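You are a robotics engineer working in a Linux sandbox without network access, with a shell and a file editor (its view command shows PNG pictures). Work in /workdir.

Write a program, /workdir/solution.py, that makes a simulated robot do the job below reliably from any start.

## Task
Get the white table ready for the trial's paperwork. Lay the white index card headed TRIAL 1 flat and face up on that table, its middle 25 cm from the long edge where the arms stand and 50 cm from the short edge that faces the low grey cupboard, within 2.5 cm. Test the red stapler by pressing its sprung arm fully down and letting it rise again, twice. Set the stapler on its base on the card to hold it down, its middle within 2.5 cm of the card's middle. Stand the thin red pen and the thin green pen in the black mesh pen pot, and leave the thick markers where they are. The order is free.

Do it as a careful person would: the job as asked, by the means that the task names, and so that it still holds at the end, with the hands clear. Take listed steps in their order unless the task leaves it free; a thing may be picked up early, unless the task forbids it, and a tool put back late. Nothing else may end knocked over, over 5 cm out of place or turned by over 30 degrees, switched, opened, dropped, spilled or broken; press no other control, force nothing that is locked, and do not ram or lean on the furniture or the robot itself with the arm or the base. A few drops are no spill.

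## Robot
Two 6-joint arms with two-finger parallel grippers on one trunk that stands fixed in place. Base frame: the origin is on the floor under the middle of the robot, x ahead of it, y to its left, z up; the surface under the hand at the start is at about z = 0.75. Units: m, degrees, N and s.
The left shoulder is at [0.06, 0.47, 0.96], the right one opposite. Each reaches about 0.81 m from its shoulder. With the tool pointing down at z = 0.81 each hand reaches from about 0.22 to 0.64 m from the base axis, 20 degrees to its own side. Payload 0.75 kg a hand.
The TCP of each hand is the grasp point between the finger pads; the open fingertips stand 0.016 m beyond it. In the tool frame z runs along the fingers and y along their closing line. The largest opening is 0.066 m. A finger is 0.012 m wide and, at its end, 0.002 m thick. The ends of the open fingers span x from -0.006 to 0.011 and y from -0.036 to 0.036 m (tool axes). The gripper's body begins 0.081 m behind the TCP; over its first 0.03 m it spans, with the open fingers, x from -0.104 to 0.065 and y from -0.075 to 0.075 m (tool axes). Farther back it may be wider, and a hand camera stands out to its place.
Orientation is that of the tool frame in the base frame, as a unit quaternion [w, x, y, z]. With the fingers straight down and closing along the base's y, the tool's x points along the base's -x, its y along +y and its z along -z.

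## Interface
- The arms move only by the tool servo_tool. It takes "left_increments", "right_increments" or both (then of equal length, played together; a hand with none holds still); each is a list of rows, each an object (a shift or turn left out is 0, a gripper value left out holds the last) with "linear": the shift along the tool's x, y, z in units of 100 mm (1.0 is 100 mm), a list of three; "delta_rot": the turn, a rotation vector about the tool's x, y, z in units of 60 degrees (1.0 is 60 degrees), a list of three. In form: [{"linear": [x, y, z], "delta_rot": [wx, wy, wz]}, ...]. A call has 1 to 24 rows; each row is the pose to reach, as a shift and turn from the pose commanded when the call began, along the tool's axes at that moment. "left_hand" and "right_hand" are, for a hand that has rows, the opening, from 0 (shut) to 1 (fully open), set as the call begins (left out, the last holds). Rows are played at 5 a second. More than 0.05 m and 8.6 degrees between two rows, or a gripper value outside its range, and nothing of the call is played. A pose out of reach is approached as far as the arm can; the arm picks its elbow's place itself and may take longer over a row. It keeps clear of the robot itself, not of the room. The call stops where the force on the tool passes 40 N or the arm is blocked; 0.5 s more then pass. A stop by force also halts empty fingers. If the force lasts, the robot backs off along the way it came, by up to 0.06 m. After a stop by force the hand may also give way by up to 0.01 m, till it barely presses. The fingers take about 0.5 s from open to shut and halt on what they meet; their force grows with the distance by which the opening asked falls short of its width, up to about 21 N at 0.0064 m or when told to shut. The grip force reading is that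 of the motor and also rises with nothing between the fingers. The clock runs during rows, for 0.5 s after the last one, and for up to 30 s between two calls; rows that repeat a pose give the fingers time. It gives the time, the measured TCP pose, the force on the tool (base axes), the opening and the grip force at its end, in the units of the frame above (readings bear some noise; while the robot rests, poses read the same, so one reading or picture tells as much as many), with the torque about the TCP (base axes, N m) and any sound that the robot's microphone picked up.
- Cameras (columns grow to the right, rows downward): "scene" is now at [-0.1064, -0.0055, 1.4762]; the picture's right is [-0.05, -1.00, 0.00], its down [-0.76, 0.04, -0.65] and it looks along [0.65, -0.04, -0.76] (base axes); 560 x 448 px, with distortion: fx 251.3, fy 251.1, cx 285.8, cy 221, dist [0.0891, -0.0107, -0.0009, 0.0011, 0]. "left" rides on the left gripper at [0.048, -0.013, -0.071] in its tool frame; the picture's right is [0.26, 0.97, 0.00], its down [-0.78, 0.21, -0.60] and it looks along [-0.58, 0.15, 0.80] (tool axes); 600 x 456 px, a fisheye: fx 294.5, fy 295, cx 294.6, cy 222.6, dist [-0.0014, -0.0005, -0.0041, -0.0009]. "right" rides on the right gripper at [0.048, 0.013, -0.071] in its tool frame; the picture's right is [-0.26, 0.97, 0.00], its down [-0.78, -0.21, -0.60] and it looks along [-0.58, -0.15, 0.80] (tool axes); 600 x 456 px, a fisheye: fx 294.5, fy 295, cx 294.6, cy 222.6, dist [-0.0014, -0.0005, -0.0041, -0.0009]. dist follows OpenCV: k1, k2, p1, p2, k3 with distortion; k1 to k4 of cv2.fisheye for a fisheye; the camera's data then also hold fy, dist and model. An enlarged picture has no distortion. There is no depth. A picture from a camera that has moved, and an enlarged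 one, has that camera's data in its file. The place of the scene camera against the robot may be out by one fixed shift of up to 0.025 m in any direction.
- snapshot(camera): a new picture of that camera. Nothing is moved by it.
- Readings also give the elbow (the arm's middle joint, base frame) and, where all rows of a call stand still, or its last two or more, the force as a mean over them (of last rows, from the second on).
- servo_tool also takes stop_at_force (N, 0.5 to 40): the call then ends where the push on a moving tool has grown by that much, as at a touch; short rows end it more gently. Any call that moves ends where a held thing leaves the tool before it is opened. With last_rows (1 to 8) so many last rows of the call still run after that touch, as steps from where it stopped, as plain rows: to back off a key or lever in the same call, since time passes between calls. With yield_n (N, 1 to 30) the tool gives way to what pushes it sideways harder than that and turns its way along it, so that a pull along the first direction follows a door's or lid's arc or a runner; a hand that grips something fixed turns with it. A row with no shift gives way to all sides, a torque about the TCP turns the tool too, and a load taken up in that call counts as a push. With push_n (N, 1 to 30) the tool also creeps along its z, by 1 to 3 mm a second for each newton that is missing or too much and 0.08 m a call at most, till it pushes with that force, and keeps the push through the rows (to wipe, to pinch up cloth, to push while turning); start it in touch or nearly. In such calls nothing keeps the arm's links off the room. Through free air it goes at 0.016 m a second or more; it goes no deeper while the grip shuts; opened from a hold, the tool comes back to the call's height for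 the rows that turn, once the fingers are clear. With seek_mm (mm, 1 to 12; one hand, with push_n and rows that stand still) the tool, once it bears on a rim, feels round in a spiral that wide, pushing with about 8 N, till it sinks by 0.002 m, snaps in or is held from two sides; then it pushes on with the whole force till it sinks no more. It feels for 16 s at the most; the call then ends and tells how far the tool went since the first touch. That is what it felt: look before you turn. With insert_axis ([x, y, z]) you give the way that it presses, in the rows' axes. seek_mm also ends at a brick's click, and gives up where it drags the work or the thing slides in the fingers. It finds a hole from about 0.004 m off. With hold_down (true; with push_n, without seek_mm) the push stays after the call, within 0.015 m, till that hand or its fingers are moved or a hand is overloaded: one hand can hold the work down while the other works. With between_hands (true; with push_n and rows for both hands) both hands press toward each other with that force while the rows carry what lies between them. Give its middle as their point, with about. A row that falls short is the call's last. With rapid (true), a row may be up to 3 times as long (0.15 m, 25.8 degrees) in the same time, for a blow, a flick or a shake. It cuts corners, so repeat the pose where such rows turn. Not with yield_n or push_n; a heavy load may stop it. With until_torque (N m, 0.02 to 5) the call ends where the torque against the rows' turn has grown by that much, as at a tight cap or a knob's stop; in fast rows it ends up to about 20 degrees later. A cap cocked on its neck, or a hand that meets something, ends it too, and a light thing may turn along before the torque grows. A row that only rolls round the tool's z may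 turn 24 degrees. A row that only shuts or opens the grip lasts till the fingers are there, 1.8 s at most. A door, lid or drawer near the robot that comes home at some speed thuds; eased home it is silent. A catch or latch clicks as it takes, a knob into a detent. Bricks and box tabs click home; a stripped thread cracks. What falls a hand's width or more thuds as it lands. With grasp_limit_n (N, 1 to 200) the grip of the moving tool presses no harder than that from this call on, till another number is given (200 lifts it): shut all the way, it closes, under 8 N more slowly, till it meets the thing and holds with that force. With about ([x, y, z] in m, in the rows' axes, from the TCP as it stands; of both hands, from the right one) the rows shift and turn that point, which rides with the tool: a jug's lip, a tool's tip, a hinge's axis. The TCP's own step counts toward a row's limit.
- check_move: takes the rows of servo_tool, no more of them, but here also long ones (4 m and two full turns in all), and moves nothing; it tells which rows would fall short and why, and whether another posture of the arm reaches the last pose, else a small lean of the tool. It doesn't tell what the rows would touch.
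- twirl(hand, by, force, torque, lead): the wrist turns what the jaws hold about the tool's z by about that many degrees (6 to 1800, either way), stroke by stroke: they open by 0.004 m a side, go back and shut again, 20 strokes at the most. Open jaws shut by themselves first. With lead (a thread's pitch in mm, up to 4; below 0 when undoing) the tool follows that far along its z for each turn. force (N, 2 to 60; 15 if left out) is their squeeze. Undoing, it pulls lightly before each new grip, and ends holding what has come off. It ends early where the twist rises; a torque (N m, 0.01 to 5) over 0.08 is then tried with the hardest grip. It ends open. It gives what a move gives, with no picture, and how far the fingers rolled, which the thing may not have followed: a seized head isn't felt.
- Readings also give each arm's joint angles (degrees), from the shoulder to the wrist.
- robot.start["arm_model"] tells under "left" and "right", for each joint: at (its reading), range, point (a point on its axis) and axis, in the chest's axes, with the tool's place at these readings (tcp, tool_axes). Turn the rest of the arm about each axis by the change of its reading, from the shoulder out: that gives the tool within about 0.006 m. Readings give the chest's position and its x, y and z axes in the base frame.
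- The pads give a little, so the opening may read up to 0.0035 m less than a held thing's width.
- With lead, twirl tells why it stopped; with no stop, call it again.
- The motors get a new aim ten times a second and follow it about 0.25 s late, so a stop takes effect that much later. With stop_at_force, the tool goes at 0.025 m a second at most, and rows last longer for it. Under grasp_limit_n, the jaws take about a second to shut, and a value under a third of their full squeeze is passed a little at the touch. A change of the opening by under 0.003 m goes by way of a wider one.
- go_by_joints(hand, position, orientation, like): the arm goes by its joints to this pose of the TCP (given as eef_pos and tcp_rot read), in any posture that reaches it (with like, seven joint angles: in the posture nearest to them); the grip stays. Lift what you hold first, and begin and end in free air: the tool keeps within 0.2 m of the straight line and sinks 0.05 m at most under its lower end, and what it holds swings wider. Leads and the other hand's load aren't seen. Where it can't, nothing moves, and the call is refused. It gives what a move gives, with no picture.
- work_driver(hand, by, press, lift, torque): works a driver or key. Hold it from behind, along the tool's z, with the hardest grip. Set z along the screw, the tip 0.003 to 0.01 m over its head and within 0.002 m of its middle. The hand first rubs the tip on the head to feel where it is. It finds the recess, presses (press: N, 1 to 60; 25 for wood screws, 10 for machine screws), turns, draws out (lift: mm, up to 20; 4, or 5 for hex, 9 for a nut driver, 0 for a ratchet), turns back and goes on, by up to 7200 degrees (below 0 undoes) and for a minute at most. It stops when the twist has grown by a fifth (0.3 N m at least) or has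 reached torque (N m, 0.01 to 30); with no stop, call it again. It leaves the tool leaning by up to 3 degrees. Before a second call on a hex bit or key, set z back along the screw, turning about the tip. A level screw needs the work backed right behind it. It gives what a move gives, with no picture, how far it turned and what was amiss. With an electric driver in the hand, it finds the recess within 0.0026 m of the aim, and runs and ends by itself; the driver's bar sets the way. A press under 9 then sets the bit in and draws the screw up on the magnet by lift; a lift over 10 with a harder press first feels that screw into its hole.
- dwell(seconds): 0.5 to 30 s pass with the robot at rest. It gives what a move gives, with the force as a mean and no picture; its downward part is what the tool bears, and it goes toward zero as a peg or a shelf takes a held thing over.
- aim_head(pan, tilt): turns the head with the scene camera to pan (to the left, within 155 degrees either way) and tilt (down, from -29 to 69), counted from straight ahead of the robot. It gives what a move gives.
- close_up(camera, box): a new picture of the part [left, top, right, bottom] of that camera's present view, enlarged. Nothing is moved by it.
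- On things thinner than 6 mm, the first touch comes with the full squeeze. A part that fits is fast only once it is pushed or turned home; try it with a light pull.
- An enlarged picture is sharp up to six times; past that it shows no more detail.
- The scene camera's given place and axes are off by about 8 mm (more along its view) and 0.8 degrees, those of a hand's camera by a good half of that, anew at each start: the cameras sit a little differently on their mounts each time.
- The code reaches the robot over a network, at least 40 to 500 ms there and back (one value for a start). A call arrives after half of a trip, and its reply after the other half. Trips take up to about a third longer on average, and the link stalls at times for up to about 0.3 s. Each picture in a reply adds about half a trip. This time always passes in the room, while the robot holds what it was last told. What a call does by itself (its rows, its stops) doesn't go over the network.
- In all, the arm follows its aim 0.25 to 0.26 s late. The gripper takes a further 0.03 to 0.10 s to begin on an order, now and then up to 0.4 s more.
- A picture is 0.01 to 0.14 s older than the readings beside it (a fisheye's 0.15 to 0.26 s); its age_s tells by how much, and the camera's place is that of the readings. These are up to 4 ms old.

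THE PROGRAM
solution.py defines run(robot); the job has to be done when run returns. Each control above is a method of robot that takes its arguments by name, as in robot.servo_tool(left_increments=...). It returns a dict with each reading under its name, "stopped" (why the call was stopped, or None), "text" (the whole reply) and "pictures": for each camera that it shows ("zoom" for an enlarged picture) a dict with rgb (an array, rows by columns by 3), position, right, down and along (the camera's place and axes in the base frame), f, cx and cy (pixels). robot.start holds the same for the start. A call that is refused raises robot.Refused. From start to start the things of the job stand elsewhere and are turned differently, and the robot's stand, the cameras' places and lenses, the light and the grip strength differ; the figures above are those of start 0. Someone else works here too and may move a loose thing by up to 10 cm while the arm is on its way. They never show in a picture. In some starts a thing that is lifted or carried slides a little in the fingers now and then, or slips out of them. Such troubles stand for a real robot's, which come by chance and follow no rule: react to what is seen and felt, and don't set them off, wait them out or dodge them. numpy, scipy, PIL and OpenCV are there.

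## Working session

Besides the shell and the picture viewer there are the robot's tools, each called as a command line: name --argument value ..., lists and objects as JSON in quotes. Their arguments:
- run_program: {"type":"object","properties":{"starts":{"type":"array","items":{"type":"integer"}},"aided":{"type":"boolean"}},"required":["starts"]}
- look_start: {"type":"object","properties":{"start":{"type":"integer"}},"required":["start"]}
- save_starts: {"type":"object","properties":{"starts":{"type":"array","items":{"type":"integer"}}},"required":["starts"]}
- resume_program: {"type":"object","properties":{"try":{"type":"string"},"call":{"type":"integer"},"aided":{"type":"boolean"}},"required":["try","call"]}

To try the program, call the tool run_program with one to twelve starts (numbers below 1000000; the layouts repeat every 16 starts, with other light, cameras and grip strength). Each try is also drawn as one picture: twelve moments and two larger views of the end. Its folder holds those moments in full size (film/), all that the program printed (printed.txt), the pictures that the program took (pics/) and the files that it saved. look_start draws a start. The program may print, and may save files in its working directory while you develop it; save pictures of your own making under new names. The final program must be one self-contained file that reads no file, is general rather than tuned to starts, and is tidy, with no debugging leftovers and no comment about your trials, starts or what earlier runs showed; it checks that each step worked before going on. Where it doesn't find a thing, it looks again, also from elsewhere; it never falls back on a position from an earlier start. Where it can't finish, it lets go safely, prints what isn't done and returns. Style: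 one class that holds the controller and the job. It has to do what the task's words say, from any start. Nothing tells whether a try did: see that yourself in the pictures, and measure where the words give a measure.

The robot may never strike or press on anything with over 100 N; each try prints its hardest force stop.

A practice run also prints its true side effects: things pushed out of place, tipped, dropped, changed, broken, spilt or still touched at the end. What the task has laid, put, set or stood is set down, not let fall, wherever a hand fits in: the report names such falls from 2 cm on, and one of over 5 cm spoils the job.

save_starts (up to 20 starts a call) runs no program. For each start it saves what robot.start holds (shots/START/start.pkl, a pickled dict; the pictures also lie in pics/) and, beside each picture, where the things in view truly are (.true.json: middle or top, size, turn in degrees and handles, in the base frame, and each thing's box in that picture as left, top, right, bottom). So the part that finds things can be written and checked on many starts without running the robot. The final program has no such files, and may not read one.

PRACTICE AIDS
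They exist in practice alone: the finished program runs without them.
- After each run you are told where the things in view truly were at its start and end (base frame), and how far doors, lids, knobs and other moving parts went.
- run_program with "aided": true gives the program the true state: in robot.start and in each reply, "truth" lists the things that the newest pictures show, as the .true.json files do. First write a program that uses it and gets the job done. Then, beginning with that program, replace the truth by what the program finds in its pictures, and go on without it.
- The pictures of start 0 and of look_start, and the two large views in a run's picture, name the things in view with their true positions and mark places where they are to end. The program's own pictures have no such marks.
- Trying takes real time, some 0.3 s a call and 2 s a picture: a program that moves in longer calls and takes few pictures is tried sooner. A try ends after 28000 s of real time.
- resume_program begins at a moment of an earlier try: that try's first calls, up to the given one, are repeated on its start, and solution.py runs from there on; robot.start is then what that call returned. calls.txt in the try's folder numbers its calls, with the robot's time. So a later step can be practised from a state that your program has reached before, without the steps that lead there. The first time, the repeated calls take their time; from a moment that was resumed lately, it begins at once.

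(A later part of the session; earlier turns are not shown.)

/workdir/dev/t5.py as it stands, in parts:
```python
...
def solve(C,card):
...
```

View /workdir/dev/a.png

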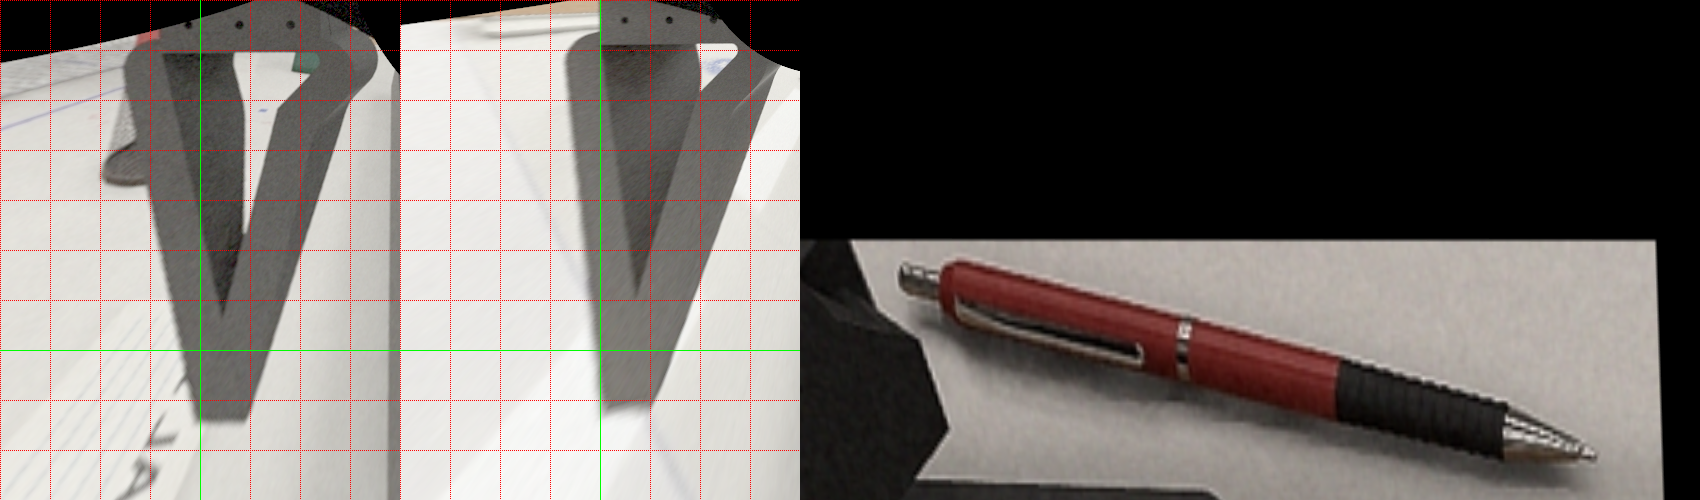

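```bash
cd /workdir; mkdir -p src; cat > src/a_head.py <<'E'
"""Gets the white table ready: pens into the pot, card to its place, stapler tested and set on it.

The head camera is first calibrated against the fingertips. Its pictures are laid onto the table
plane as a chart, in which the things and the free room are found. The job is a loop that looks,
does the next step that is still missing and looks again. Lengths are in m, angles in degrees.
"""
from itertools import product
from types import SimpleNamespace as Record

import cv2
import numpy as np
from scipy.ndimage import map_coordinates
from scipy.optimize import least_squares
from scipy.spatial.transform import Rotation

UP = np.array([0.0, 0.0, 1.0])

# The robot.
HANDS = ("left", "right")
SIDE = {"left": 1.0, "right": -1.0}
UPPER_ARM = np.array([0.0596, 0.0, 0.3])
FOREARM, WRIST_TO_TCP, WRIST_REACH = 0.3, 0.1997, 0.592
PARKED = np.array([0.0, -35.0, 105.0, 0.0, 100.0, 0.0])
LEANING_FORWARD = np.array([35.0, 15.0, 65.0, 0.0, 100.0, 35.0])
POINTING_DOWN = np.diag([-1.0, 1.0, -1.0])
FULL_OPENING = 0.066
FINGERTIP = np.array([0.005, 0.0, 0.014])  # middle of the tip's edge, tool frame
TIP_CORNER = np.array([0.010, 0.0, 0.014])  # its end on the side of the hand camera
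DECK_X, DECK_Z = 0.19, 0.80  # front edge and top of the plate that the arms stand on

# The job.
TABLE_Z = 0.75
FROM_LONG_EDGE, FROM_SHORT_EDGE = 0.25, 0.50
PEN_COLOURS = ("red", "green")
PEN_LENGTH, PEN_RADIUS = 0.142, 0.005
PEN_BARREL, PEN_SLEEVE = (-0.0625, 0.019), (0.019, 0.052)  # along the pen, from its middle
POT_RADIUS, POT_HEIGHT, POT_FLOOR = 0.040, 0.098, 0.005
CARD_SIZE = (0.076, 0.127)
CARD_RULES = 0.0256 - 0.0084 * np.arange(5)  # ruled lines, from the middle away from the heading
STAPLER_SIZE = (0.150, 0.038)

# The charts.
CELL = 0.001
WORK_AREA = (0.12, 0.86, -0.56, 0.76)  # x from, x to, y from, y to


def turn(axis, degrees):
    return Rotation.from_rotvec(np.radians(degrees) * np.asarray(axis, float)).as_matrix()


def about_y(degrees):
    c, s = np.cos(np.radians(degrees)), np.sin(np.radians(degrees))
    return np.array([[c, 0, s], [0, 1, 0], [-s, 0, c]])


def about_z(degrees):
    c, s = np.cos(np.radians(degrees)), np.sin(np.radians(degrees))
    return np.array([[c, -s, 0], [s, c, 0], [0, 0, 1]])


def heading(degrees):
    return about_z(degrees)[:, 0]


def bearing(vector):
    return np.degrees(np.arctan2(vector[1], vector[0]))


def wrapped(degrees):
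    return (degrees + 180) % 360 - 180


def apart(a, b):
    """Level distance between points."""
    return np.linalg.norm((np.asarray(a) - b)[..., :2], axis=-1)


def at_height(point, z):
    return np.array([point[0], point[1], z])


def grid(xs, ys, zs):
    return np.array(list(product(xs, ys, zs)), float)


def placed(thing, points):
    """Points in a thing's own frame, given in the base frame."""
    return thing.at + np.asarray(points) @ about_z(thing.yaw).T


def tool_axes(yaw, pitch=0.0, roll=0.0):
    """Fingers down with the hand camera looking toward yaw; pitch swings the tips that way."""
    return about_z(yaw) @ turn([1, 0, 0], roll) @ about_y(-pitch) @ POINTING_DOWN


def project(view, points):
    """Pixels at which a view shows points of the base frame."""
    x, y, z = np.moveaxis((np.asarray(points) - view.eye) @ view.axes, -1, 0)
    k = view.dist
    if view.fisheye:
        radius = np.hypot(x, y) + 1e-9
        angle = np.minimum(np.arctan2(radius, z), 1.5)
        scale = angle * np.polyval([k[3], k[2], k[1], k[0], 1], angle ** 2) / radius
        u, v = x * scale, y * scale
    else:
        x, y = x / np.maximum(z, 1e-3), y / np.maximum(z, 1e-3)
        r2 = np.minimum(x * x + y * y, 5)
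        scale = np.polyval([k[4], k[1], k[0], 1], r2)
        u = x * scale + 2 * k[2] * x * y + k[3] * (r2 + 2 * x * x)
        v = y * scale + 2 * k[3] * x * y + k[2] * (r2 + 2 * y * y)
    return np.stack([u, v], -1) * view.focal + view.centre


def morph(mask, operation, cells):
    kernel = cv2.getStructuringElement(cv2.MORPH_ELLIPSE, (cells, cells))
    return cv2.morphologyEx(mask.astype(np.uint8), operation, kernel) > 0


def blurred(layer, cells):
    return cv2.GaussianBlur(layer.astype(np.float32), (0, 0), cells)


def cells_of(chart, points):
    """Where points appear in a chart: along the line of sight, down on the table."""
    rays = np.asarray(points) - chart.eye
    ground = chart.eye[:2] + rays[..., :2] * (chart.eye[2] - TABLE_Z) / np.maximum(-rays[..., 2:], 1e-3)
    return (ground - chart.origin) / CELL


def points_of(chart, cells, z):
    """The points at height z that appear in these cells."""
    ground = chart.origin + np.asarray(cells) * CELL
    level = chart.eye[:2] + (ground - chart.eye[:2]) * (chart.eye[2] - z) / (chart.eye[2] - TABLE_Z)
    return np.concatenate([level, np.full(level.shape[:-1] + (1,), z)], -1)


def sample(chart, layer, points):
    where = np.moveaxis(cells_of(chart, points), -1, 0)
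    return map_coordinates(layer, where, output=np.float32, order=1)


def blobs(mask, least, most):
    """The cells of each patch whose area lies within the bounds."""
    count, labels, stats, _ = cv2.connectedComponentsWithStats(mask.astype(np.uint8))
    return [np.argwhere(labels == i) for i in range(1, count) if least <= stats[i, 4] <= most]


def main_axis(points):
    middle = points.mean(0)
    return middle, np.linalg.svd(points - middle, full_matrices=False)[2][0]


def climb(score, start, steps):
    """Pattern search for the highest score near start."""
    best, top = np.array(start, float), score(start)
    for scale in (4, 2, 1):
        moves = np.vstack([np.diag(steps), -np.diag(steps)]) * scale
        for _ in range(25):
            scores = [score(best + move) for move in moves]
            if max(scores) <= top:
                break
            best, top = best + moves[np.argmax(scores)], max(scores)
    return best, top


E
cat > src/c_see.py <<'E'
    # ------------------------------------------------------------------ pictures and charts

    def view(self, picture, camera):
        """A picture with the table scaled to white, and its camera as calibrated."""
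        rgb = picture["rgb"].astype(np.float32)
        pixels = rgb[::3, ::3].reshape(-1, 3)
        paleness = pixels.min(1)
        white = np.median(pixels[paleness >= 0.68 * np.percentile(paleness, 95)], axis=0)
        axes = np.array([picture["right"], picture["down"], picture["along"]], float).T
        error = self.camera_error[camera]
        shift = error[:3] if camera == "scene" else axes @ error[:3]
        return Record(rgb=rgb / np.maximum(white, 1), eye=picture["position"] + shift,
                      axes=axes @ Rotation.from_rotvec(error[3:]).as_matrix(),
                      focal=np.array([picture["f"], picture.get("fy", picture["f"])]),
                      centre=np.array([picture["cx"], picture["cy"]]),
                      dist=picture.get("dist", np.zeros(5)), fisheye=picture.get("model") == "fisheye")

    def snapshot(self, camera):
        return self.robot.snapshot(camera=camera)["pictures"][camera]

    def aim_head(self, pan, tilt):
        self.reading = self.robot.aim_head(pan=pan, tilt=tilt)
        self.overview = self.snapshot("scene")

    def zoom(self, points):
        """An enlarged picture from the head that holds these points."""
        pixels = project(self.view(self.overview, "scene"), points)
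        size = np.array(self.overview["rgb"].shape[1::-1]) - 1
        low = np.clip(pixels.min(0), 0, size - 40)
        high = np.clip(pixels.max(0), low + 40, size)
        return self.robot.close_up(camera="scene", box=[*low.tolist(), *high.tolist()])["pictures"]["zoom"]

    def zoom_area(self, area):
        return self.zoom(grid(area[:2], area[2:], [TABLE_Z]))

    def chart(self, pictures, camera, area):
        """Lays pictures from one eye onto the table plane and sorts the cells by colour."""
        xs, ys = np.meshgrid(np.arange(*area[:2], CELL), np.arange(*area[2:], CELL), indexing="ij")
        plane = np.stack([xs, ys, np.full_like(xs, TABLE_Z)], -1)
        rgb, seen = np.zeros(plane.shape, np.float32), np.zeros(xs.shape, bool)
        for picture in pictures:
            view = self.view(picture, camera)
            pixels = project(view, plane).astype(np.float32)
            inside = ((pixels > 1) & (pixels < np.array(view.rgb.shape[1::-1]) - 2)).all(-1)
            smooth = blurred(view.rgb, 0.8) if view.fisheye else view.rgb
            rgb[inside] = cv2.remap(smooth, pixels, None, cv2.INTER_LINEAR)[inside]
            seen |= inside
        r, g, b = np.moveaxis(blurred(rgb, 0.7), -1, 0)
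        red = (r > 1.5 * np.maximum(g, b)) & (r > g + 0.12) & (g < 1.3 * b + 0.04)
        green = (g > 1.2 * np.maximum(r, b)) & (g > r + 0.08)
        dark = seen & (np.maximum(np.maximum(r, g), b) < 0.55) & ~red & ~green
        filled = np.minimum(np.minimum(r, g), b) < 0.6
        paper = cv2.morphologyEx(blurred(rgb[..., 0], 0.8), cv2.MORPH_CLOSE, np.ones((7, 7), np.uint8))
        return Record(eye=view.eye, origin=np.array(area[::2]), seen=seen, dark=dark, filled=filled,
                      colour={"red": red, "green": green}, ink=1 - rgb[..., 0] / np.maximum(paper, 0.05),
                      solid=morph(filled, cv2.MORPH_OPEN, 7) & seen,
                      hidden=morph(dark | ~seen, cv2.MORPH_OPEN, 19))

    def hand_chart(self, hand, middle, span=0.2):
        area = (middle[0] - span, middle[0] + span, middle[1] - span, middle[1] + span)
        return self.chart([self.snapshot(hand)], hand, area)

    # ------------------------------------------------------------------ finding things

    @staticmethod
    def best_of(candidates, least_score):
        good = [thing for thing in candidates if thing.score >= least_score]
        return max(good, key=lambda thing: thing.score, default=None)

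    def find_pen(self, chart, colour):
        """A thin pen lying on the table: a coloured barrel, then a black sleeve toward its point."""
        paint, found = chart.colour[colour], []
        along = np.arange(-0.085, 0.085, CELL)
        barrel = (along > PEN_BARREL[0]) & (along < PEN_BARREL[1])
        sleeve = (along > PEN_SLEEVE[0]) & (along < PEN_SLEEVE[1])
        for cells in blobs(morph(paint, cv2.MORPH_CLOSE, 9), 150, 2000):
            points = points_of(chart, cells, TABLE_Z + PEN_RADIUS)
            middle, axis = main_axis(points)
            if np.std((points - middle) @ np.cross(UP, axis)) > 0.006:
                continue
            body = points_of(chart, np.argwhere((paint | chart.dark) & ~chart.hidden), middle[2])
            for _ in range(2):
                near = (abs((body - middle) @ np.cross(UP, axis)) < 0.010) & (apart(body, middle) < 0.09)
                if near.sum() > 100:
                    middle, axis = main_axis(body[near])
            for way in (axis, -axis):
                line = middle + np.arange(-0.15, 0.15, CELL)[:, None] * way
                strip = line + np.array([-0.003, 0, 0.003])[:, None, None] * np.cross(UP, way)
                painted = sample(chart, paint, strip).max(0)
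                black = sample(chart, chart.dark & ~chart.hidden, line) * (1 - painted)
                bare = sample(chart, ~chart.filled, line)
                fit = (np.correlate(painted, 2.0 * barrel - 1) + np.correlate(black, 1.0 * sleeve)
                       - np.correlate(bare, 1.0 * (barrel | sleeve)))
                best = int(np.median(np.flatnonzero(fit > fit.max() - 1)))
                found.append(Record(at=at_height(line[best + len(along) // 2], TABLE_Z), yaw=bearing(way),
                                    score=fit.max() / np.sum(barrel | sleeve)))
        return self.best_of(found, 0.5)

    def find_pot(self, chart):
        """A dark round floor with a dark ring straight above it and a mouth that lets light through."""
        dark = blurred(chart.dark, 1.0)
        circle = np.array([heading(angle) for angle in range(0, 360, 8)])

        def likeness(place):
            foot = at_height(place, TABLE_Z)
            near = circle @ (chart.eye - foot) > 0

            def ring(radius, height):
                return sample(chart, dark, foot + circle * radius + height * UP)
            rim = ring(POT_RADIUS - 0.002, POT_HEIGHT - 0.002)
            floor = ring(POT_RADIUS - 0.005, POT_FLOOR).mean() - ring(POT_RADIUS + 0.005, 0)[near].mean()
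            beside_rim = ring(POT_RADIUS + 0.005, POT_HEIGHT) + ring(POT_RADIUS - 0.012, POT_HEIGHT)
            return (floor + 2 * rim.mean() - beside_rim[~near].mean()) / 3

        found = []
        for cells in blobs(morph(morph(chart.dark, cv2.MORPH_CLOSE, 3), cv2.MORPH_ERODE, 55), 20, 6000):
            guesses = points_of(chart, cells[::max(1, len(cells) // 150)], TABLE_Z + POT_FLOOR)
            place, score = climb(likeness, max(guesses, key=likeness)[:2], [0.0007, 0.0007])
            found.append(Record(at=at_height(place, TABLE_Z), yaw=0.0, score=score))
        return self.best_of(found, 0.55)

    def find_stapler(self, chart):
        """Fits the outlines of the red arm and the black base of a stapler that stands upright."""
        found = []
        for cells in blobs(morph(chart.colour["red"], cv2.MORPH_OPEN, 19), 1500, 20000):
            low = np.maximum(cells.min(0) - 90, 0)
            window = tuple(slice(a, b) for a, b in zip(low, cells.max(0) + 90))
            red, dark, bare = chart.colour["red"][window], chart.dark[window], ~chart.filled[window]
            own = np.zeros_like(red)
            own[tuple((cells - low).T)] = True

            def likeness(pose):
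                guess = Record(at=at_height(pose, TABLE_Z), yaw=pose[2])
                arm, base = (self.outline(cells_of(chart, placed(guess, part)) - low, red.shape)
                             for part in (STAPLER_ARM, STAPLER_BASE))
                base &= ~arm
                misses = np.sum(arm & ~red) + np.sum(own & ~arm) + np.sum(base & bare)
                return 1 - (misses + 0.3 * np.sum(base & ~dark)) / max(arm.sum(), 1)

            middle, axis = main_axis(points_of(chart, cells, TABLE_Z + STAPLER_ARM[:, 2].mean()))
            for yaw in (bearing(axis), bearing(-axis)):
                pose, score = climb(likeness, [*middle[:2], yaw], [0.0007, 0.0007, 0.7])
                found.append(Record(at=at_height(pose, TABLE_Z), yaw=pose[2], score=score))
        return self.best_of(found, 0.65)

    @staticmethod
    def outline(cells, shape):
        mask = np.zeros(shape, np.uint8)
        hull = cv2.convexHull(np.round(np.clip(cells[:, ::-1], -4000, 4000) * 16).astype(np.int32))
        return cv2.fillConvexPoly(mask, hull, 1, shift=4) > 0

    def find_card(self, chart):
        """The card by its five ruled lines and its heading; a part of it may be covered."""
        open_view = ~morph(chart.solid | ~chart.seen, cv2.MORPH_DILATE, 5)
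        ink = np.clip(chart.ink, -0.12, 0.12) / 0.12 * open_view
        across = np.arange(-0.066, 0.0661, 0.003)
        rows = np.r_[CARD_RULES, CARD_RULES[0] + 0.0084]
        lines = grid(rows, across, [0.002])
        ruled = (lines[:, 0] < CARD_RULES[0] + 0.001) & (abs(lines[:, 1]) < 0.0555)
        title = grid(np.arange(-0.025, -0.016, 0.002), np.arange(-0.03, 0.031, 0.002), [0.002])
        gap = np.array([0.003, 0, 0])
        soft, bold = blurred(ink, 0.7), blurred((chart.ink > 0.35) & open_view, 2)

        def likeness(pose):
            card = Record(at=at_height(pose, TABLE_Z), yaw=pose[2])
            on, before, after = sample(chart, soft, placed(card, [lines, lines - gap, lines + gap]))
            ridge = np.clip((on - np.maximum(before, after)) / 0.2, 0, 1)
            shown = sample(chart, open_view, placed(card, lines))
            rules = np.sum((ridge - 0.4 * shown)[ruled]) - 0.4 * np.sum(ridge[~ruled])
            spots = placed(card, title)
            lettered = np.mean(np.minimum(5 * sample(chart, bold, spots), 1) - 0.5 * sample(chart, open_view, spots))
            return rules / (0.6 * ruled.sum()) + 0.4 * lettered

        found = []
        for middle, yaw in self.ruled_patches(chart, ink):
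            for way in (yaw, yaw + 180):
                shifts = grid(0.0084 * np.arange(-4, 5) - CARD_RULES[2], np.arange(-0.048, 0.049, 0.008), [0])
                guesses = [[*(middle + about_z(way) @ shift)[:2], way] for shift in shifts]
                for guess in sorted(guesses, key=likeness)[-3:]:
                    pose, score = climb(likeness, guess, [0.0004, 0.0004, 0.4])
                    found.append(Record(at=at_height(pose, TABLE_Z), yaw=wrapped(pose[2]), score=score))
        return self.best_of(found, 0.2)

    @staticmethod
    def ruled_patches(chart, ink):
        """The places and directions that look most like lines at the card's spacing."""
        xs, ys = np.mgrid[-24:25, -24:25].astype(np.float32)
        strength, direction = np.zeros_like(ink), np.zeros(ink.shape)
        for yaw in range(0, 180, 4):
            c, s = heading(yaw)[:2]
            ridge = (1 - ((c * xs + s * ys) / 1.3) ** 2) * np.exp(-((c * xs + s * ys) / 1.3) ** 2 / 2)
            lined = cv2.filter2D(ink, -1, ridge * (np.hypot(xs, ys) < 18))
            for side in (-8.4, 8.4):
                lined = np.minimum(lined, cv2.warpAffine(lined, np.array([[1, 0, side * s], [0, 1, side * c]]),
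                                                         ink.shape[::-1]))
                break
            direction[lined > strength] = yaw
            strength = np.maximum(strength, lined)
        patches = []
        for _ in range(5):
            cell = np.unravel_index(strength.argmax(), strength.shape)
            patches.append((points_of(chart, cell, TABLE_Z + 0.002), direction[cell]))
            cv2.circle(strength, (int(cell[1]), int(cell[0])), 45, 0, -1)
        return patches

    @staticmethod
    def find_edge(chart, inward, span):
        """The straight edge at which the white top begins, going along chart axis inward."""
        white = np.moveaxis(morph(~chart.filled, cv2.MORPH_OPEN, 5), inward, 1)
        dark = np.moveaxis(chart.filled & chart.seen, inward, 1)
        scans = np.arange(*np.round((np.array(span) - chart.origin[1 - inward]) / CELL).astype(int), 3)
        first = white[scans].argmax(1)
        cells = np.c_[scans, first - 0.5][(first > 3) & dark[scans, first - 3]]
        if len(cells) < 40:
            return None
        points = points_of(chart, cells if inward else cells[:, ::-1], TABLE_Z)
        fits = []
        for a, b in product(points[:len(points) // 2:4], points[len(points) // 2::4]):
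            fits.append(abs(np.cross(points - a, b - a)[:, 2]) < 0.0015 * apart(a, b))
        straight = max(fits, key=np.sum)
        if straight.sum() < 40:
            return None
        middle, axis = main_axis(points[straight])
        return Record(at=middle, yaw=bearing(axis * np.sign(axis[1 - inward])))

    def find_shut_tips(self, view, place, axes):
        """The pixel of the point of the shut fingers in a picture from the head."""
        dark = (view.rgb.max(-1) < 0.55).astype(np.float32)
        wedge = TIP_CORNER + np.array([[0, 0, 0], [0.004, 0.014, -0.028], [0.004, -0.014, -0.028]])
        tip, *roots = project(view, place + wedge @ axes.T)
        back = np.mean(roots, 0) - tip
        size = int(0.8 * np.linalg.norm(back))
        shape = self.outline((np.array([tip, *roots]) - tip + size)[:, ::-1], (2 * size + 1,) * 2)
        misfit = cv2.matchTemplate(dark, shape.astype(np.float32), cv2.TM_SQDIFF) / shape.sum()
        least, _, corner, _ = cv2.minMaxLoc(misfit)
        pixels = np.argwhere(dark > 0)[:, ::-1]
        pixels = pixels[apart(pixels, np.add(corner, size)) < 0.35 * size]
        if least > 0.6 or len(pixels) == 0:
            return None
        depth = pixels @ back / np.linalg.norm(back)
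        return pixels[depth < depth.min() + 1].mean(0)

E
cat > dev/off.py <<'E'
import sys,pickle,json,time
src=open('src/a_head.py').read()+'''
STAPLER_BASE = grid((-0.073, 0.073), (-0.018, 0.018), (0.0, 0.008))
STAPLER_ARM = np.array([[x, s * w, z] for x, w, z in ((-.062,.013,.056),(-.062,.013,.044),(-.04,.0165,.054),(.065,.012,.04),(.065,.012,.028)) for s in (-1, 1)])
class J:
    camera_error={c:np.zeros(6) for c in('scene','left','right')}
'''+open('src/c_see.py').read()
exec(src)
np.set_printoptions(precision=1,suppress=True,linewidth=200,floatmode='fixed')
STARTS=[0,1,2,3,4,5,8,9,10,11,12,13]
def load(s):
    log=pickle.load(open(f'runs/006_start{s}/log.pkl','rb')); P={}; last=None
    for n,r in log:
        if 'left_eef_pos' in r: last=r
        if r.get('pictures') and n!='start': P.setdefault(n.split(':')[1],[]).append((list(r['pictures'].values())[0],last))
    T={}
    for t in log[0][1]['truth']:
        n=t['name']
        if n=='pen': n='green' if 'red' in T else 'red'
        T[n]=t
    return P,T,log
def pose(m,h): return np.array(m[h+'_eef_pos']),Rotation.from_quat(m[h+'_tcp_rot'],scalar_first=True).as_matrix()
def calib(j,P,use=range(5),show=False):
    j.camera_error['scene']=np.zeros(6); obs=[]
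    for h in HANDS:
        for k,(p,m) in enumerate(P['tip'+h]):
            if k not in use: continue
            pl,ax=pose(m,h); px=j.find_shut_tips(j.view(p,'scene'),pl,ax)
            if px is not None: obs.append((j.view(p,'scene'),pl+ax@TIP_CORNER,px))
    def f(x):
        r=[]
        for v,X,px in obs:
            w=Record(**vars(v)); w.eye=v.eye+x[:3]; w.axes=v.axes@Rotation.from_rotvec(x[3:]).as_matrix()
            r+=list((project(w,X)-px)/v.focal*((X-v.eye)@v.axes[:,2])/.002)
        return np.r_[r,x[:3]/.014,x[3:]/.009]
    r=least_squares(f,np.zeros(6)); j.camera_error['scene']=r.x
    if show: print('  n',len(obs),r.x[:3]*1000,np.degrees(r.x[3:]),'res',r.fun[:-6]*2)
E
cat > dev/t7.py <<'E'
exec(open('dev/off.py').read())
for s in STARTS:
    P,T,log=load(s); j=J(); print(s,end=''); calib(j,P,show=True)
    t=time.time(); c=j.chart([P['wide'][0][0]]+[p for p,_ in P['tile']],'scene',WORK_AREA); o='   '
    for n,f in(('red',lambda:j.find_pen(c,'red')),('green',lambda:j.find_pen(c,'green')),('pen pot',lambda:j.find_pot(c)),('stapler',lambda:j.find_stapler(c)),('trial card',lambda:j.find_card(c))):
        r=f(); o+=f'{n[:7]} '+('NONE' if r is None else f"{(r.at-T[n]['centre'])[:2]*1000} {wrapped(r.yaw-T[n]['yaw']):.0f} s{r.score:.2f}")+' | '
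    print(o,'%.1fs'%(time.time()-t))
E
python3 dev/t7.py
```

```text
0  n 9 [ 4.4 17.6  2.8] [-0.4 -0.1 -0.3] res [ 0.1 -0.3  0.1  1.9 -1.1  1.7 -3.7 -0.1 -4.2 -1.4 -1.5  0.2  2.4  0.6  3.8 -1.0  3.6 -1.8]
   red [-0.0  2.0] -1 s0.97 | green [-1.3  1.0] -0 s0.96 | pen pot [-0.9  5.9] -66 s0.90 | stapler [-0.8  1.0] -180 s0.72 | trial c [-1.5  4.5] -90 s1.12 |  4.8s
1  n 9 [ -5.8 -15.0  19.0] [-0.0  0.3  0.2] res [-0.7 -0.3 -0.9  1.1 -0.9  1.5 -1.2  0.5 -1.8 -0.4 -1.9  1.8  2.6 -0.3  3.4 -1.7  1.7 -2.3]
   red [ 1.9 -1.8] -0 s0.96 | green [-1.0  1.4] -1 s0.97 | pen pot [2.6 1.5] -31 s0.90 | stapler [ 0.9 -1.5] -180 s0.73 | trial c [0.4 1.9] -90 s1.12 |  5.2s
2  n 8 [-9.8 -4.0  4.6] [-0.1  0.0  0.3] res [-0.5 -0.3 -0.1 -0.1  0.5 -0.2  1.2 -0.8  0.8 -0.9  0.7 -0.3 -1.5  0.2 -1.0  2.4]
   red [5.4 5.0] 0 s0.92 | green [-2.1  6.5] -0 s0.98 | pen pot [-1.7 -1.0] -148 s0.95 | stapler [3.2 2.1] -1 s0.72 | trial c [1.0 2.6] -91 s1.13 |  4.7s
3  n 8 [-7.6 26.8 23.1] [-0.5 -0.0  0.3] res [-0.6  0.2  0.4  2.9 -4.6 -1.9 -6.3 -2.7 -0.9 -0.1  2.6  2.7  4.6  0.0  4.1 -1.3]
   red [-0.2  6.4] -1 s0.95 | green [-1.4 -2.1] 0 s0.96 | pen pot [2.3 4.8] -61 s0.89 | stapler [ 4.8 -0.9] 0 s0.73 | trial c [-0.3  6.6] -89 s1.11 |  4.3s
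4  n 8 [  9.6 -20.8  -9.7] [ 0.2 -0.0 -0.2] res [-1.2 -1.3 -0.8  0.0  2.3  5.5  1.4  4.1 -2.2  1.7 -0.1 -1.1  1.1 -4.2 -0.0 -4.7]
   red [ 5.5 -5.7] 1 s0.94 | green [ 1.5 -4.5] 0 s0.97 | pen pot [ 0.3 -4.9] 1 s0.93 | stapler [ 2.9 -5.5] -179 s0.73 | trial c [ 1.6 -7.0] -90 s1.10 |  4.7s
5  n 8 [-12.0   1.2  -0.7] [-0.1 -0.4 -0.6] res [-0.1  0.7 -1.2  0.1 -1.4  1.1 -0.5  3.4 -1.9  1.7  0.9 -1.2  2.5 -2.9  1.7 -2.8]
   red [-0.9 -5.8] 0 s0.96 | green [-2.3 -4.9] 1 s0.97 | pen pot [-4.8 -4.3] -134 s0.95 | stapler [ 0.4 -4.5] -1 s0.72 | trial c [-1.3 -4.0] -90 s1.12 |  3.6s
8  n 10 [-24.7  84.1  13.3] [ 1.4  6.1 -1.4] res [ -2.5   2.1  28.8 -14.3 -14.4  10.9 -11.8   7.0  -3.6   1.9 -27.3   7.6  64.5 -44.9 -19.6  18.1  -9.4   8.0  -6.4   3.2]
   red [ 22.2 -30.3] 2 s0.66 | green [ 14.2 -35.8] -0 s0.83 | pen pot [  9.8 -16.4] 3 s0.74 | stapler [ 32.1 -47.9] -180 s0.67 | trial c [ 12.2 -18.2] -90 s1.09 |  4.3s
9  n 9 [-15.3   9.3   4.7] [-0.2 -0.1  0.5] res [-1.0 -0.6 -0.2 -0.1  0.5  0.1  0.5  0.8 -0.5  0.6 -0.8  0.4  0.7 -0.3  0.7 -0.2 -0.1 -0.6]
   red [4.6 2.2] 1 s0.92 | green [-0.1 -4.1] 1 s0.97 | pen pot [-1.5 -1.4] -65 s0.94 | stapler [ 2.0 -0.7] 0 s0.75 | trial c [-0.4 -1.2] -91 s1.13 |  4.8s
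10  n 9 [-12.0  -8.7   6.7] [-0.3 -0.2 -0.3] res [-0.1 -0.1 -1.1  0.5 -1.2  1.2 -1.6  1.4 -1.8  0.8 -1.6  1.3  1.0  0.9  3.3 -2.5  3.1 -3.2]
   red [ 0.5 -5.8] 0 s0.95 | green [  3.2 -10.9] 1 s0.96 | pen pot [-0.6 -2.7] -77 s0.93 | stapler [ 3.3 -6.5] -1 s0.73 | trial c [-1.2 -6.5] -88 s0.59 |  4.8s
11  n 7 [ 10.4  20.7 -13.0] [ 0.4 -0.2 -0.2] res [ 2.3  2.0 -0.4 -1.2 -0.9 -2.5 -1.1 -1.6  0.4 -0.1 -0.5  1.8 -0.3  1.6]
   red [1.3 2.1] 0 s0.96 | green [1.2 1.6] -0 s0.95 | pen pot [-0.8  3.4] 70 s0.94 | stapler [0.7 3.7] -1 s0.76 | trial c [-0.7  2.6] -89 s0.58 |  4.6s
12  n 9 [-16.2  -2.7  -9.3] [-0.5 -0.1 -0.5] res [-0.1 -0.7 -0.1 -0.3 -0.1  0.9  0.4  2.3 -0.1  1.7  0.3 -0.5 -0.7  0.0 -0.2 -1.6  0.8 -1.4]
   red [ 1.6 -2.0] -1 s0.96 | green [-1.9 -2.6] 0 s0.96 | pen pot [-3.3 -4.6] 20 s0.90 | stapler [ 2.5 -2.0] -0 s0.74 | trial c [-0.2 -2.5] -90 s1.13 |  3.6s
13  n 8 [-9.0 -8.7 -8.0] [ 0.1 -0.2 -0.7] res [-0.3  0.7 -0.5 -1.0  5.7 -1.0  3.5  1.1  1.3 -0.6 -2.2 -1.0 -4.3  0.8 -3.1  1.4]
   red [ 0.2 -1.1] -2 s0.73 | green [0.6 5.5] -0 s0.98 | pen pot [-3.4 -3.1] -56 s0.96 | stapler [2.3 1.5] -0 s0.77 | trial c [ 1.3 -1.4] -90 s1.14 |  3.6s
```

```bash
cd /workdir; cat > dev/t8.py <<'E'
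exec(open('dev/off.py').read())
def sh(h): return np.array([.06,.47*SIDE[h],.96])
def calib2(j,P,use,lines=True,show=False):
    j.camera_error['scene']=np.zeros(6); obs=[]
    for i,h in enumerate(HANDS):
        for k,(p,m) in enumerate(P['tip'+h]):
            if k not in use: continue
            pl,ax=pose(m,h); px=j.find_shut_tips(j.view(p,'scene'),pl,ax)
            if px is not None: obs.append((j.view(p,'scene'),pl+ax@TIP_CORNER,px,i,k))
    c=j.chart([P['table'][0][0]],'scene',(.1,1.,-.72,.4)); v0=j.view(P['table'][0][0],'scene')
    e1=j.find_edge(c,0,(-.4,.35)); e2=j.find_edge(c,1,(.27,.85))
    ends=np.array([e.at+heading(e.yaw)*t for e in(e1,e2) for t in(-.25,.25)]); rays=(ends-v0.eye)@v0.axes
    def f(x):
        r=[]; dR=Rotation.from_rotvec(x[3:6]).as_matrix()
        for v,X,px,i,k in obs:
            X=sh(HANDS[i])+about_z(x[6+i])@(X-sh(HANDS[i]))
            w=Record(**vars(v)); w.eye=v.eye+x[:3]; w.axes=v.axes@dR
            r+=list((project(w,X)-px)/v.focal*((X-v.eye)@v.axes[:,2])/.0015)
        d=rays@(v0.axes@dR).T; g=d[:,:2]/-d[:,2:]
        sq=wrapped(bearing(g[1]-g[0])-bearing(g[3]-g[2])-90)/.1*lines
        return np.r_[r,sq,x[:3]/.014,x[3:6]/.009,x[6:]/.8]
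    r=least_squares(f,np.zeros(8),loss='soft_l1',f_scale=2); r=least_squares(f,r.x,loss='cauchy',f_scale=3); j.camera_error['scene']=r.x[:6]
    if show: print('  ',[o[4] for o in obs],r.x[:3]*1000,np.degrees(r.x[3:6]),r.x[6:],'res',r.fun[:-9]*1.5)
    return r.x
def goal(j,P):
    c=j.chart([P['table'][0][0]],'scene',(.1,1.,-.72,.4)); front=j.find_edge(c,0,(-.4,.35)); short=j.find_edge(c,1,(.27,.85))
    c=j.chart([P['side'][0][0],P['edge'][0][0]],'scene',(0,.4,-.1,1.15)); f2=j.find_edge(c,0,(0.,.5)); lg=j.find_edge(c,0,(.65,1.1))
    rel=lg.yaw-f2.yaw; 
    a=about_z(-f2.yaw)@(lg.at-f2.at)
    nrm=heading(short.yaw); base=front.at+heading(front.yaw)*(f2.at[1]-front.at[1])+about_z(front.yaw)@a
    g=np.linalg.solve([nrm[:2],heading(short.yaw+90)[:2]],[base@nrm+.25,short.at@heading(short.yaw+90)+.5])
    return g,rel,a[1],front.at[0],short.yaw,front.yaw-90
if __name__=='__main__':
 for s in STARTS:
    P,T,log=load(s); j=J(); o=f'{s} '
    for use,ln in((range(5),1),((0,2,4),1),((0,2,4),0),((0,3),1)):
        calib2(j,P,use,ln,show=len(use)==5)
        g,*rest=goal(j,P); cc=T['trial card']['centre']
        card=j.find_card(j.chart([p for p,_ in P['tile']],'scene',(cc[0]-.1,cc[0]+.1,cc[1]-.1,cc[1]+.1)))
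        e=(g-np.array(T['work table']['top'][:2])+[.01,.31])*1000
        o+=f'{e-(card.at-cc)[:2]*1000} '
    print(o,np.array(rest)*[1,1000,1000,1,1])
E
python3 dev/t8.py
```

```text
   [0, 1, 2, 3, 4, 0, 2, 3, 4] [ 3.9 20.0 -4.7] [-0.2  0.1 -0.2] [-0.4  0.6] res [-0.9 -0.9  0.6  0.5  1.3  0.8 -1.2  0.3 -3.0 -0.6 -0.2 -0.7 -1.2  0.3  1.4  0.5  3.4 -0.1]
0 [-4.9 -3.4] [-6.9 -4.0] [-0.7 -3.2] [-7.1 -2.5]  [  0.2  51.4 212.6  -0.1  -0.1]
   [0, 1, 2, 3, 4, 0, 2, 3, 4] [ -6.5 -14.9  13.0] [0.1 0.2 0.4] [-0.2  0.6] res [-1.0 -0.7 -0.4  0.2  0.6  0.5  0.6  0.0 -0.8 -0.4 -0.7  0.8 -0.8 -0.2  1.2  0.3  1.5 -0.5]
1 [-0.8  1.6] [-1.2  1.5] [1.2 0.9] [-1.6  1.0]  [  0.2   2.0 220.5  -0.4  -0.4]
   [0, 1, 2, 3, 4, 0, 2, 4] [-8.0 -4.6  8.8] [-0.3  0.0  0.2] [ 0.0 -0.4] res [-0.2  0.1 -0.2  0.2  0.1  0.2  0.5 -0.3  0.3 -0.4 -0.0 -0.1  0.5 -0.6 -1.0  0.9]
2 [-5.1 -0.6] [-5.5 -0.2] [-10.0  -0.9] [-6.2  0.6]  [  0.3 102.6 217.0  -0.2  -0.2]
   [0, 1, 3, 4, 0, 2, 3, 4] [-8.2 27.6 12.5] [-0.3  0.1  0.1] [-1.0  0.6] res [-2.3 -1.3  2.4  0.6 -0.6  0.5 -5.2 -0.1  0.2 -0.9 -1.0  1.3  1.4  0.3  3.0 -0.4]
3 [-5.8 -4.9] [-6.6 -5.4] [ 0.8 -4.3] [-5.4 -6.1]  [  0.3  52.4 213.6   0.1   0.0]
   [0, 1, 3, 4, 0, 2, 3, 4] [ 10.8 -25.2  -9.2] [ 0.1 -0.6  0.2] [0.8 0.5] res [ 0.1 -1.2 -2.2  0.2  0.7  1.0  1.7  0.2 -0.4  1.7 -1.6  0.4  0.7 -0.7  0.8 -1.5]
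4 [-3.3  4.3] [-4.5  2.3] [-4.8  2.3] [-4.7  1.6]  [  0.0  47.9 214.6  -0.4  -0.4]
   [0, 1, 2, 3, 0, 2, 3, 4] [-14.7  -0.6  -5.9] [ 0.2 -0.7 -0.4] [0.1 0.6] res [ 0.4 -0.2 -0.6 -0.6 -0.9 -0.0  0.5  1.5 -0.4  0.9 -1.8 -0.2  0.9 -0.4  1.9 -0.7]
5 [-5.6  1.6] [-5.8  0.8] [-3.0  1.3] [-4.8  0.5]  [  0.3  54.3 216.0  -0.2  -0.2]
   [0, 1, 2, 3, 4, 0, 1, 2, 3, 4] [-2.0 11.9  0.4] [-0.0  0.0 -0.3] [-0.4  0.4] res [  0.7   0.9  39.4 -18.3   0.2   0.6  -1.0  -0.0  -1.6  -0.1   0.2   0.0  93.4 -63.2  -0.4  -0.2  -0.1   0.2   1.0  -0.0]
8 [-6.5  2.1] [-5.3  2.5] [-5.2  2.5] [-4.5  3.1]  [  0.2 100.5 214.6  -0.1  -0.0]
   [0, 1, 2, 3, 4, 0, 2, 3, 4] [-16.3   9.5   3.9] [-0.1 -0.1  0.6] [0.1 0.1] res [-0.7 -0.6 -0.2 -0.0  0.2 -0.0  0.5  0.3 -0.2  0.0 -0.5  0.1  0.1  0.1  0.6  0.5  0.2 -0.2]
9 [0.6 2.2] [-1.1  2.3] [1.9 2.1] [0.2 2.4]  [  0.2   2.4 222.5   0.0  -0.0]
   [0, 1, 2, 3, 4, 0, 2, 3, 4] [-11.9 -10.1   1.5] [-0.2 -0.4 -0.1] [-0.1  0.7] res [-0.2 -0.4 -0.4 -0.3  0.2 -0.0 -0.0  0.5 -0.8  0.4 -0.1  0.5 -2.1  0.9  1.2 -0.4  3.0 -1.1]
10 [-5.8  2.1] [-6.4  0.5] [-5.9  1.1] [-7.2 -1.6]  [  0.3  53.8 216.1  -0.0   0.0]
   [0, 2, 3, 4, 0, 3, 4] [  8.5  24.7 -16.5] [ 0.6  0.2 -0.5] [-0.3 -0.3] res [ 0.9  1.4  0.7 -0.4 -0.3 -0.7 -1.3 -0.2  0.2 -0.0 -0.1  0.0 -0.3 -0.1]
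11 [-5.7  1.9] [-4.5  1.7] [-1.4  3.0] [-5.1  3.5]  [  0.3  52.1 215.8   0.3   0.3]
   [0, 1, 2, 3, 4, 0, 2, 3, 4] [-17.9  -2.5 -10.0] [-0.4 -0.2 -0.5] [0.2 0.1] res [ 0.3 -1.2 -0.3 -0.4 -0.8  0.6 -0.0  1.2  0.1  0.4  0.7 -0.3 -1.0  1.1 -0.1 -0.5  1.2 -0.6]
12 [-0.3 -0.4] [ 1.0 -0.7] [3.1 0.7] [-1.5 -2.5]  [  0.1   3.8 222.8  -0.1  -0.1]
   [0, 1, 3, 4, 0, 2, 3, 4] [ -4.6 -13.1   3.2] [-0.5 -0.4 -0.6] [ 0.6 -0.6] res [ 0.9  2.1 -1.9  0.6  2.4 -2.2  2.0  0.1 -0.3  0.6  1.4 -1.1 -1.9 -0.4 -3.0  0.3]
13 [-5.5  3.7] [-5.3  4.3] [-16.0   1.9] [-4.7  3.4]  [  0.1  51.4 220.2  -0.2  -0.2]
```

```bash
cd /workdir; cat > dev/t9.py <<'E'
__name__='x'; exec(open('dev/t8.py').read())
D=[]
for s in STARTS[::2]+[9]:
    P,T,log=load(s); j=J(); calib2(j,P,(0,2,3,4)); c0=np.array(T['stapler']['centre']); area=(c0[0]-.11,c0[0]+.17,c0[1]-.09,c0[1]+.09)
    D.append([j.chart([p for p,_ in P['tile']],'scene',area),np.array([*c0[:2],0.]),c0])
    c=j.chart([log[0][1]['pictures']['right']],'right',area)
    if c.hidden.mean()<.1: D.append([c,np.array([*c0[:2],0.]),c0])
def model(m):
    m=np.array(m)/1000
    arm=[(m[0],m[1],m[2]),(m[3],m[4],m[5]),(-.04,m[6],.056),(m[7],m[8],m[9]),(m[10],m[11],m[12]),(m[13],m[14],m[15])]
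    base=[(-.075,.01,.002),(-.066,.019,.002),(.07,m[16],.002),(.07,m[16],m[17])]
    return [np.array([[x,s*w,z] for x,w,z in part for s in(-1,1)]) for part in(arm,base)]
def like(c,pose,M,draw=False):
    red,dark,bare=morph(c.colour['red'],cv2.MORPH_OPEN,9) if draw else c.colour['red'],c.dark,~c.filled
    g=Record(at=at_height(pose,TABLE_Z),yaw=pose[2])
    arm,base=(J.outline(cells_of(c,placed(g,p)),red.shape) for p in M); base&=~arm
    if draw:
        im=np.full(red.shape+(3,),200,np.uint8); im[dark]=60; im[red]=(0,0,200); im=cv2.resize(im,None,fx=1,fy=1)
        for k,col in((arm,(0,255,255)),(base,(0,255,0))): im[k&~morph(k,cv2.MORPH_ERODE,3)]=col
        return im
    return 1-(np.sum(arm^red)+np.sum(base&bare)+.3*np.sum(base&~dark)+.5*np.sum(dark&~c.hidden&~base&~arm))/arm.sum()
m=np.array([-68,8,48,-60,14,48,9,-20,16.5,42,66,13,30,64,11,40,18,8.])
for it in range(5):
    M=model(m)
    for d in D: d[1],sc=climb(lambda p:like(d[0],p,M),d[1],[.0007,.0007,.7])
    m,sc=climb(lambda m:np.mean([like(d[0],d[1],model(m)) for d in D]),m,[.5]*len(m)); print(m,sc)
M=model(m)
for d in D: print((d[1][:2]-d[2][:2])*1000,round(d[1][2]),round(like(d[0],d[1],M),2),end='; ')
cv2.imwrite('dev/a.png',np.hstack([like(d[0],d[1],M,True)[:279] for d in D[:10]]))
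E
python3 dev/t9.py
```

```text
[-67.0   9.5  46.0 -59.5  16.0  47.0   9.0 -21.0  18.5  49.0  68.5  15.0  31.5  65.0  14.0  44.0  18.0   1.0] 0.8565808283354338
[-67.0   9.5  46.0 -60.0  16.0  47.0   9.0 -22.5  18.5  49.0  67.5  15.0  31.5  65.0  14.0  44.0  18.0   1.0] 0.8647725620047537
[-67.0   9.5  46.0 -60.0  16.0  47.0   9.0 -22.0  18.5  49.0  67.5  15.0  31.5  65.0  14.0  44.0  18.0   1.0] 0.864826589255056
[-67.0   9.5  46.0 -60.0  16.0  47.0   9.0 -22.0  18.5  49.0  67.5  15.0  31.5  65.0  14.0  44.0  18.0   1.0] 0.864826589255056
[-67.0   9.5  46.0 -60.0  16.0  47.0   9.0 -22.0  18.5  49.0  67.5  15.0  31.5  65.0  14.0  44.0  18.0   1.0] 0.864826589255056
[-0.7  0.7] 0 0.91; [-2.8 -3.5] 1 0.86; [1.4 1.4] 0 0.91; [ 3.5 18.9] 3 0.83; [ 4.2 -3.5] 0 0.9; [-20.3 -14.0] -3 0.84; [0.0 0.7] 0 0.9; [ 2.1 -4.2] 1 0.92; [  7.0 -36.4] -2 0.8; [ 1.4 -2.1] 0 0.88; [11.2 -7.0] 2 0.81; [ 1.4 -0.7] 0 0.9; [-12.6   7.7] 1 0.79; 
```

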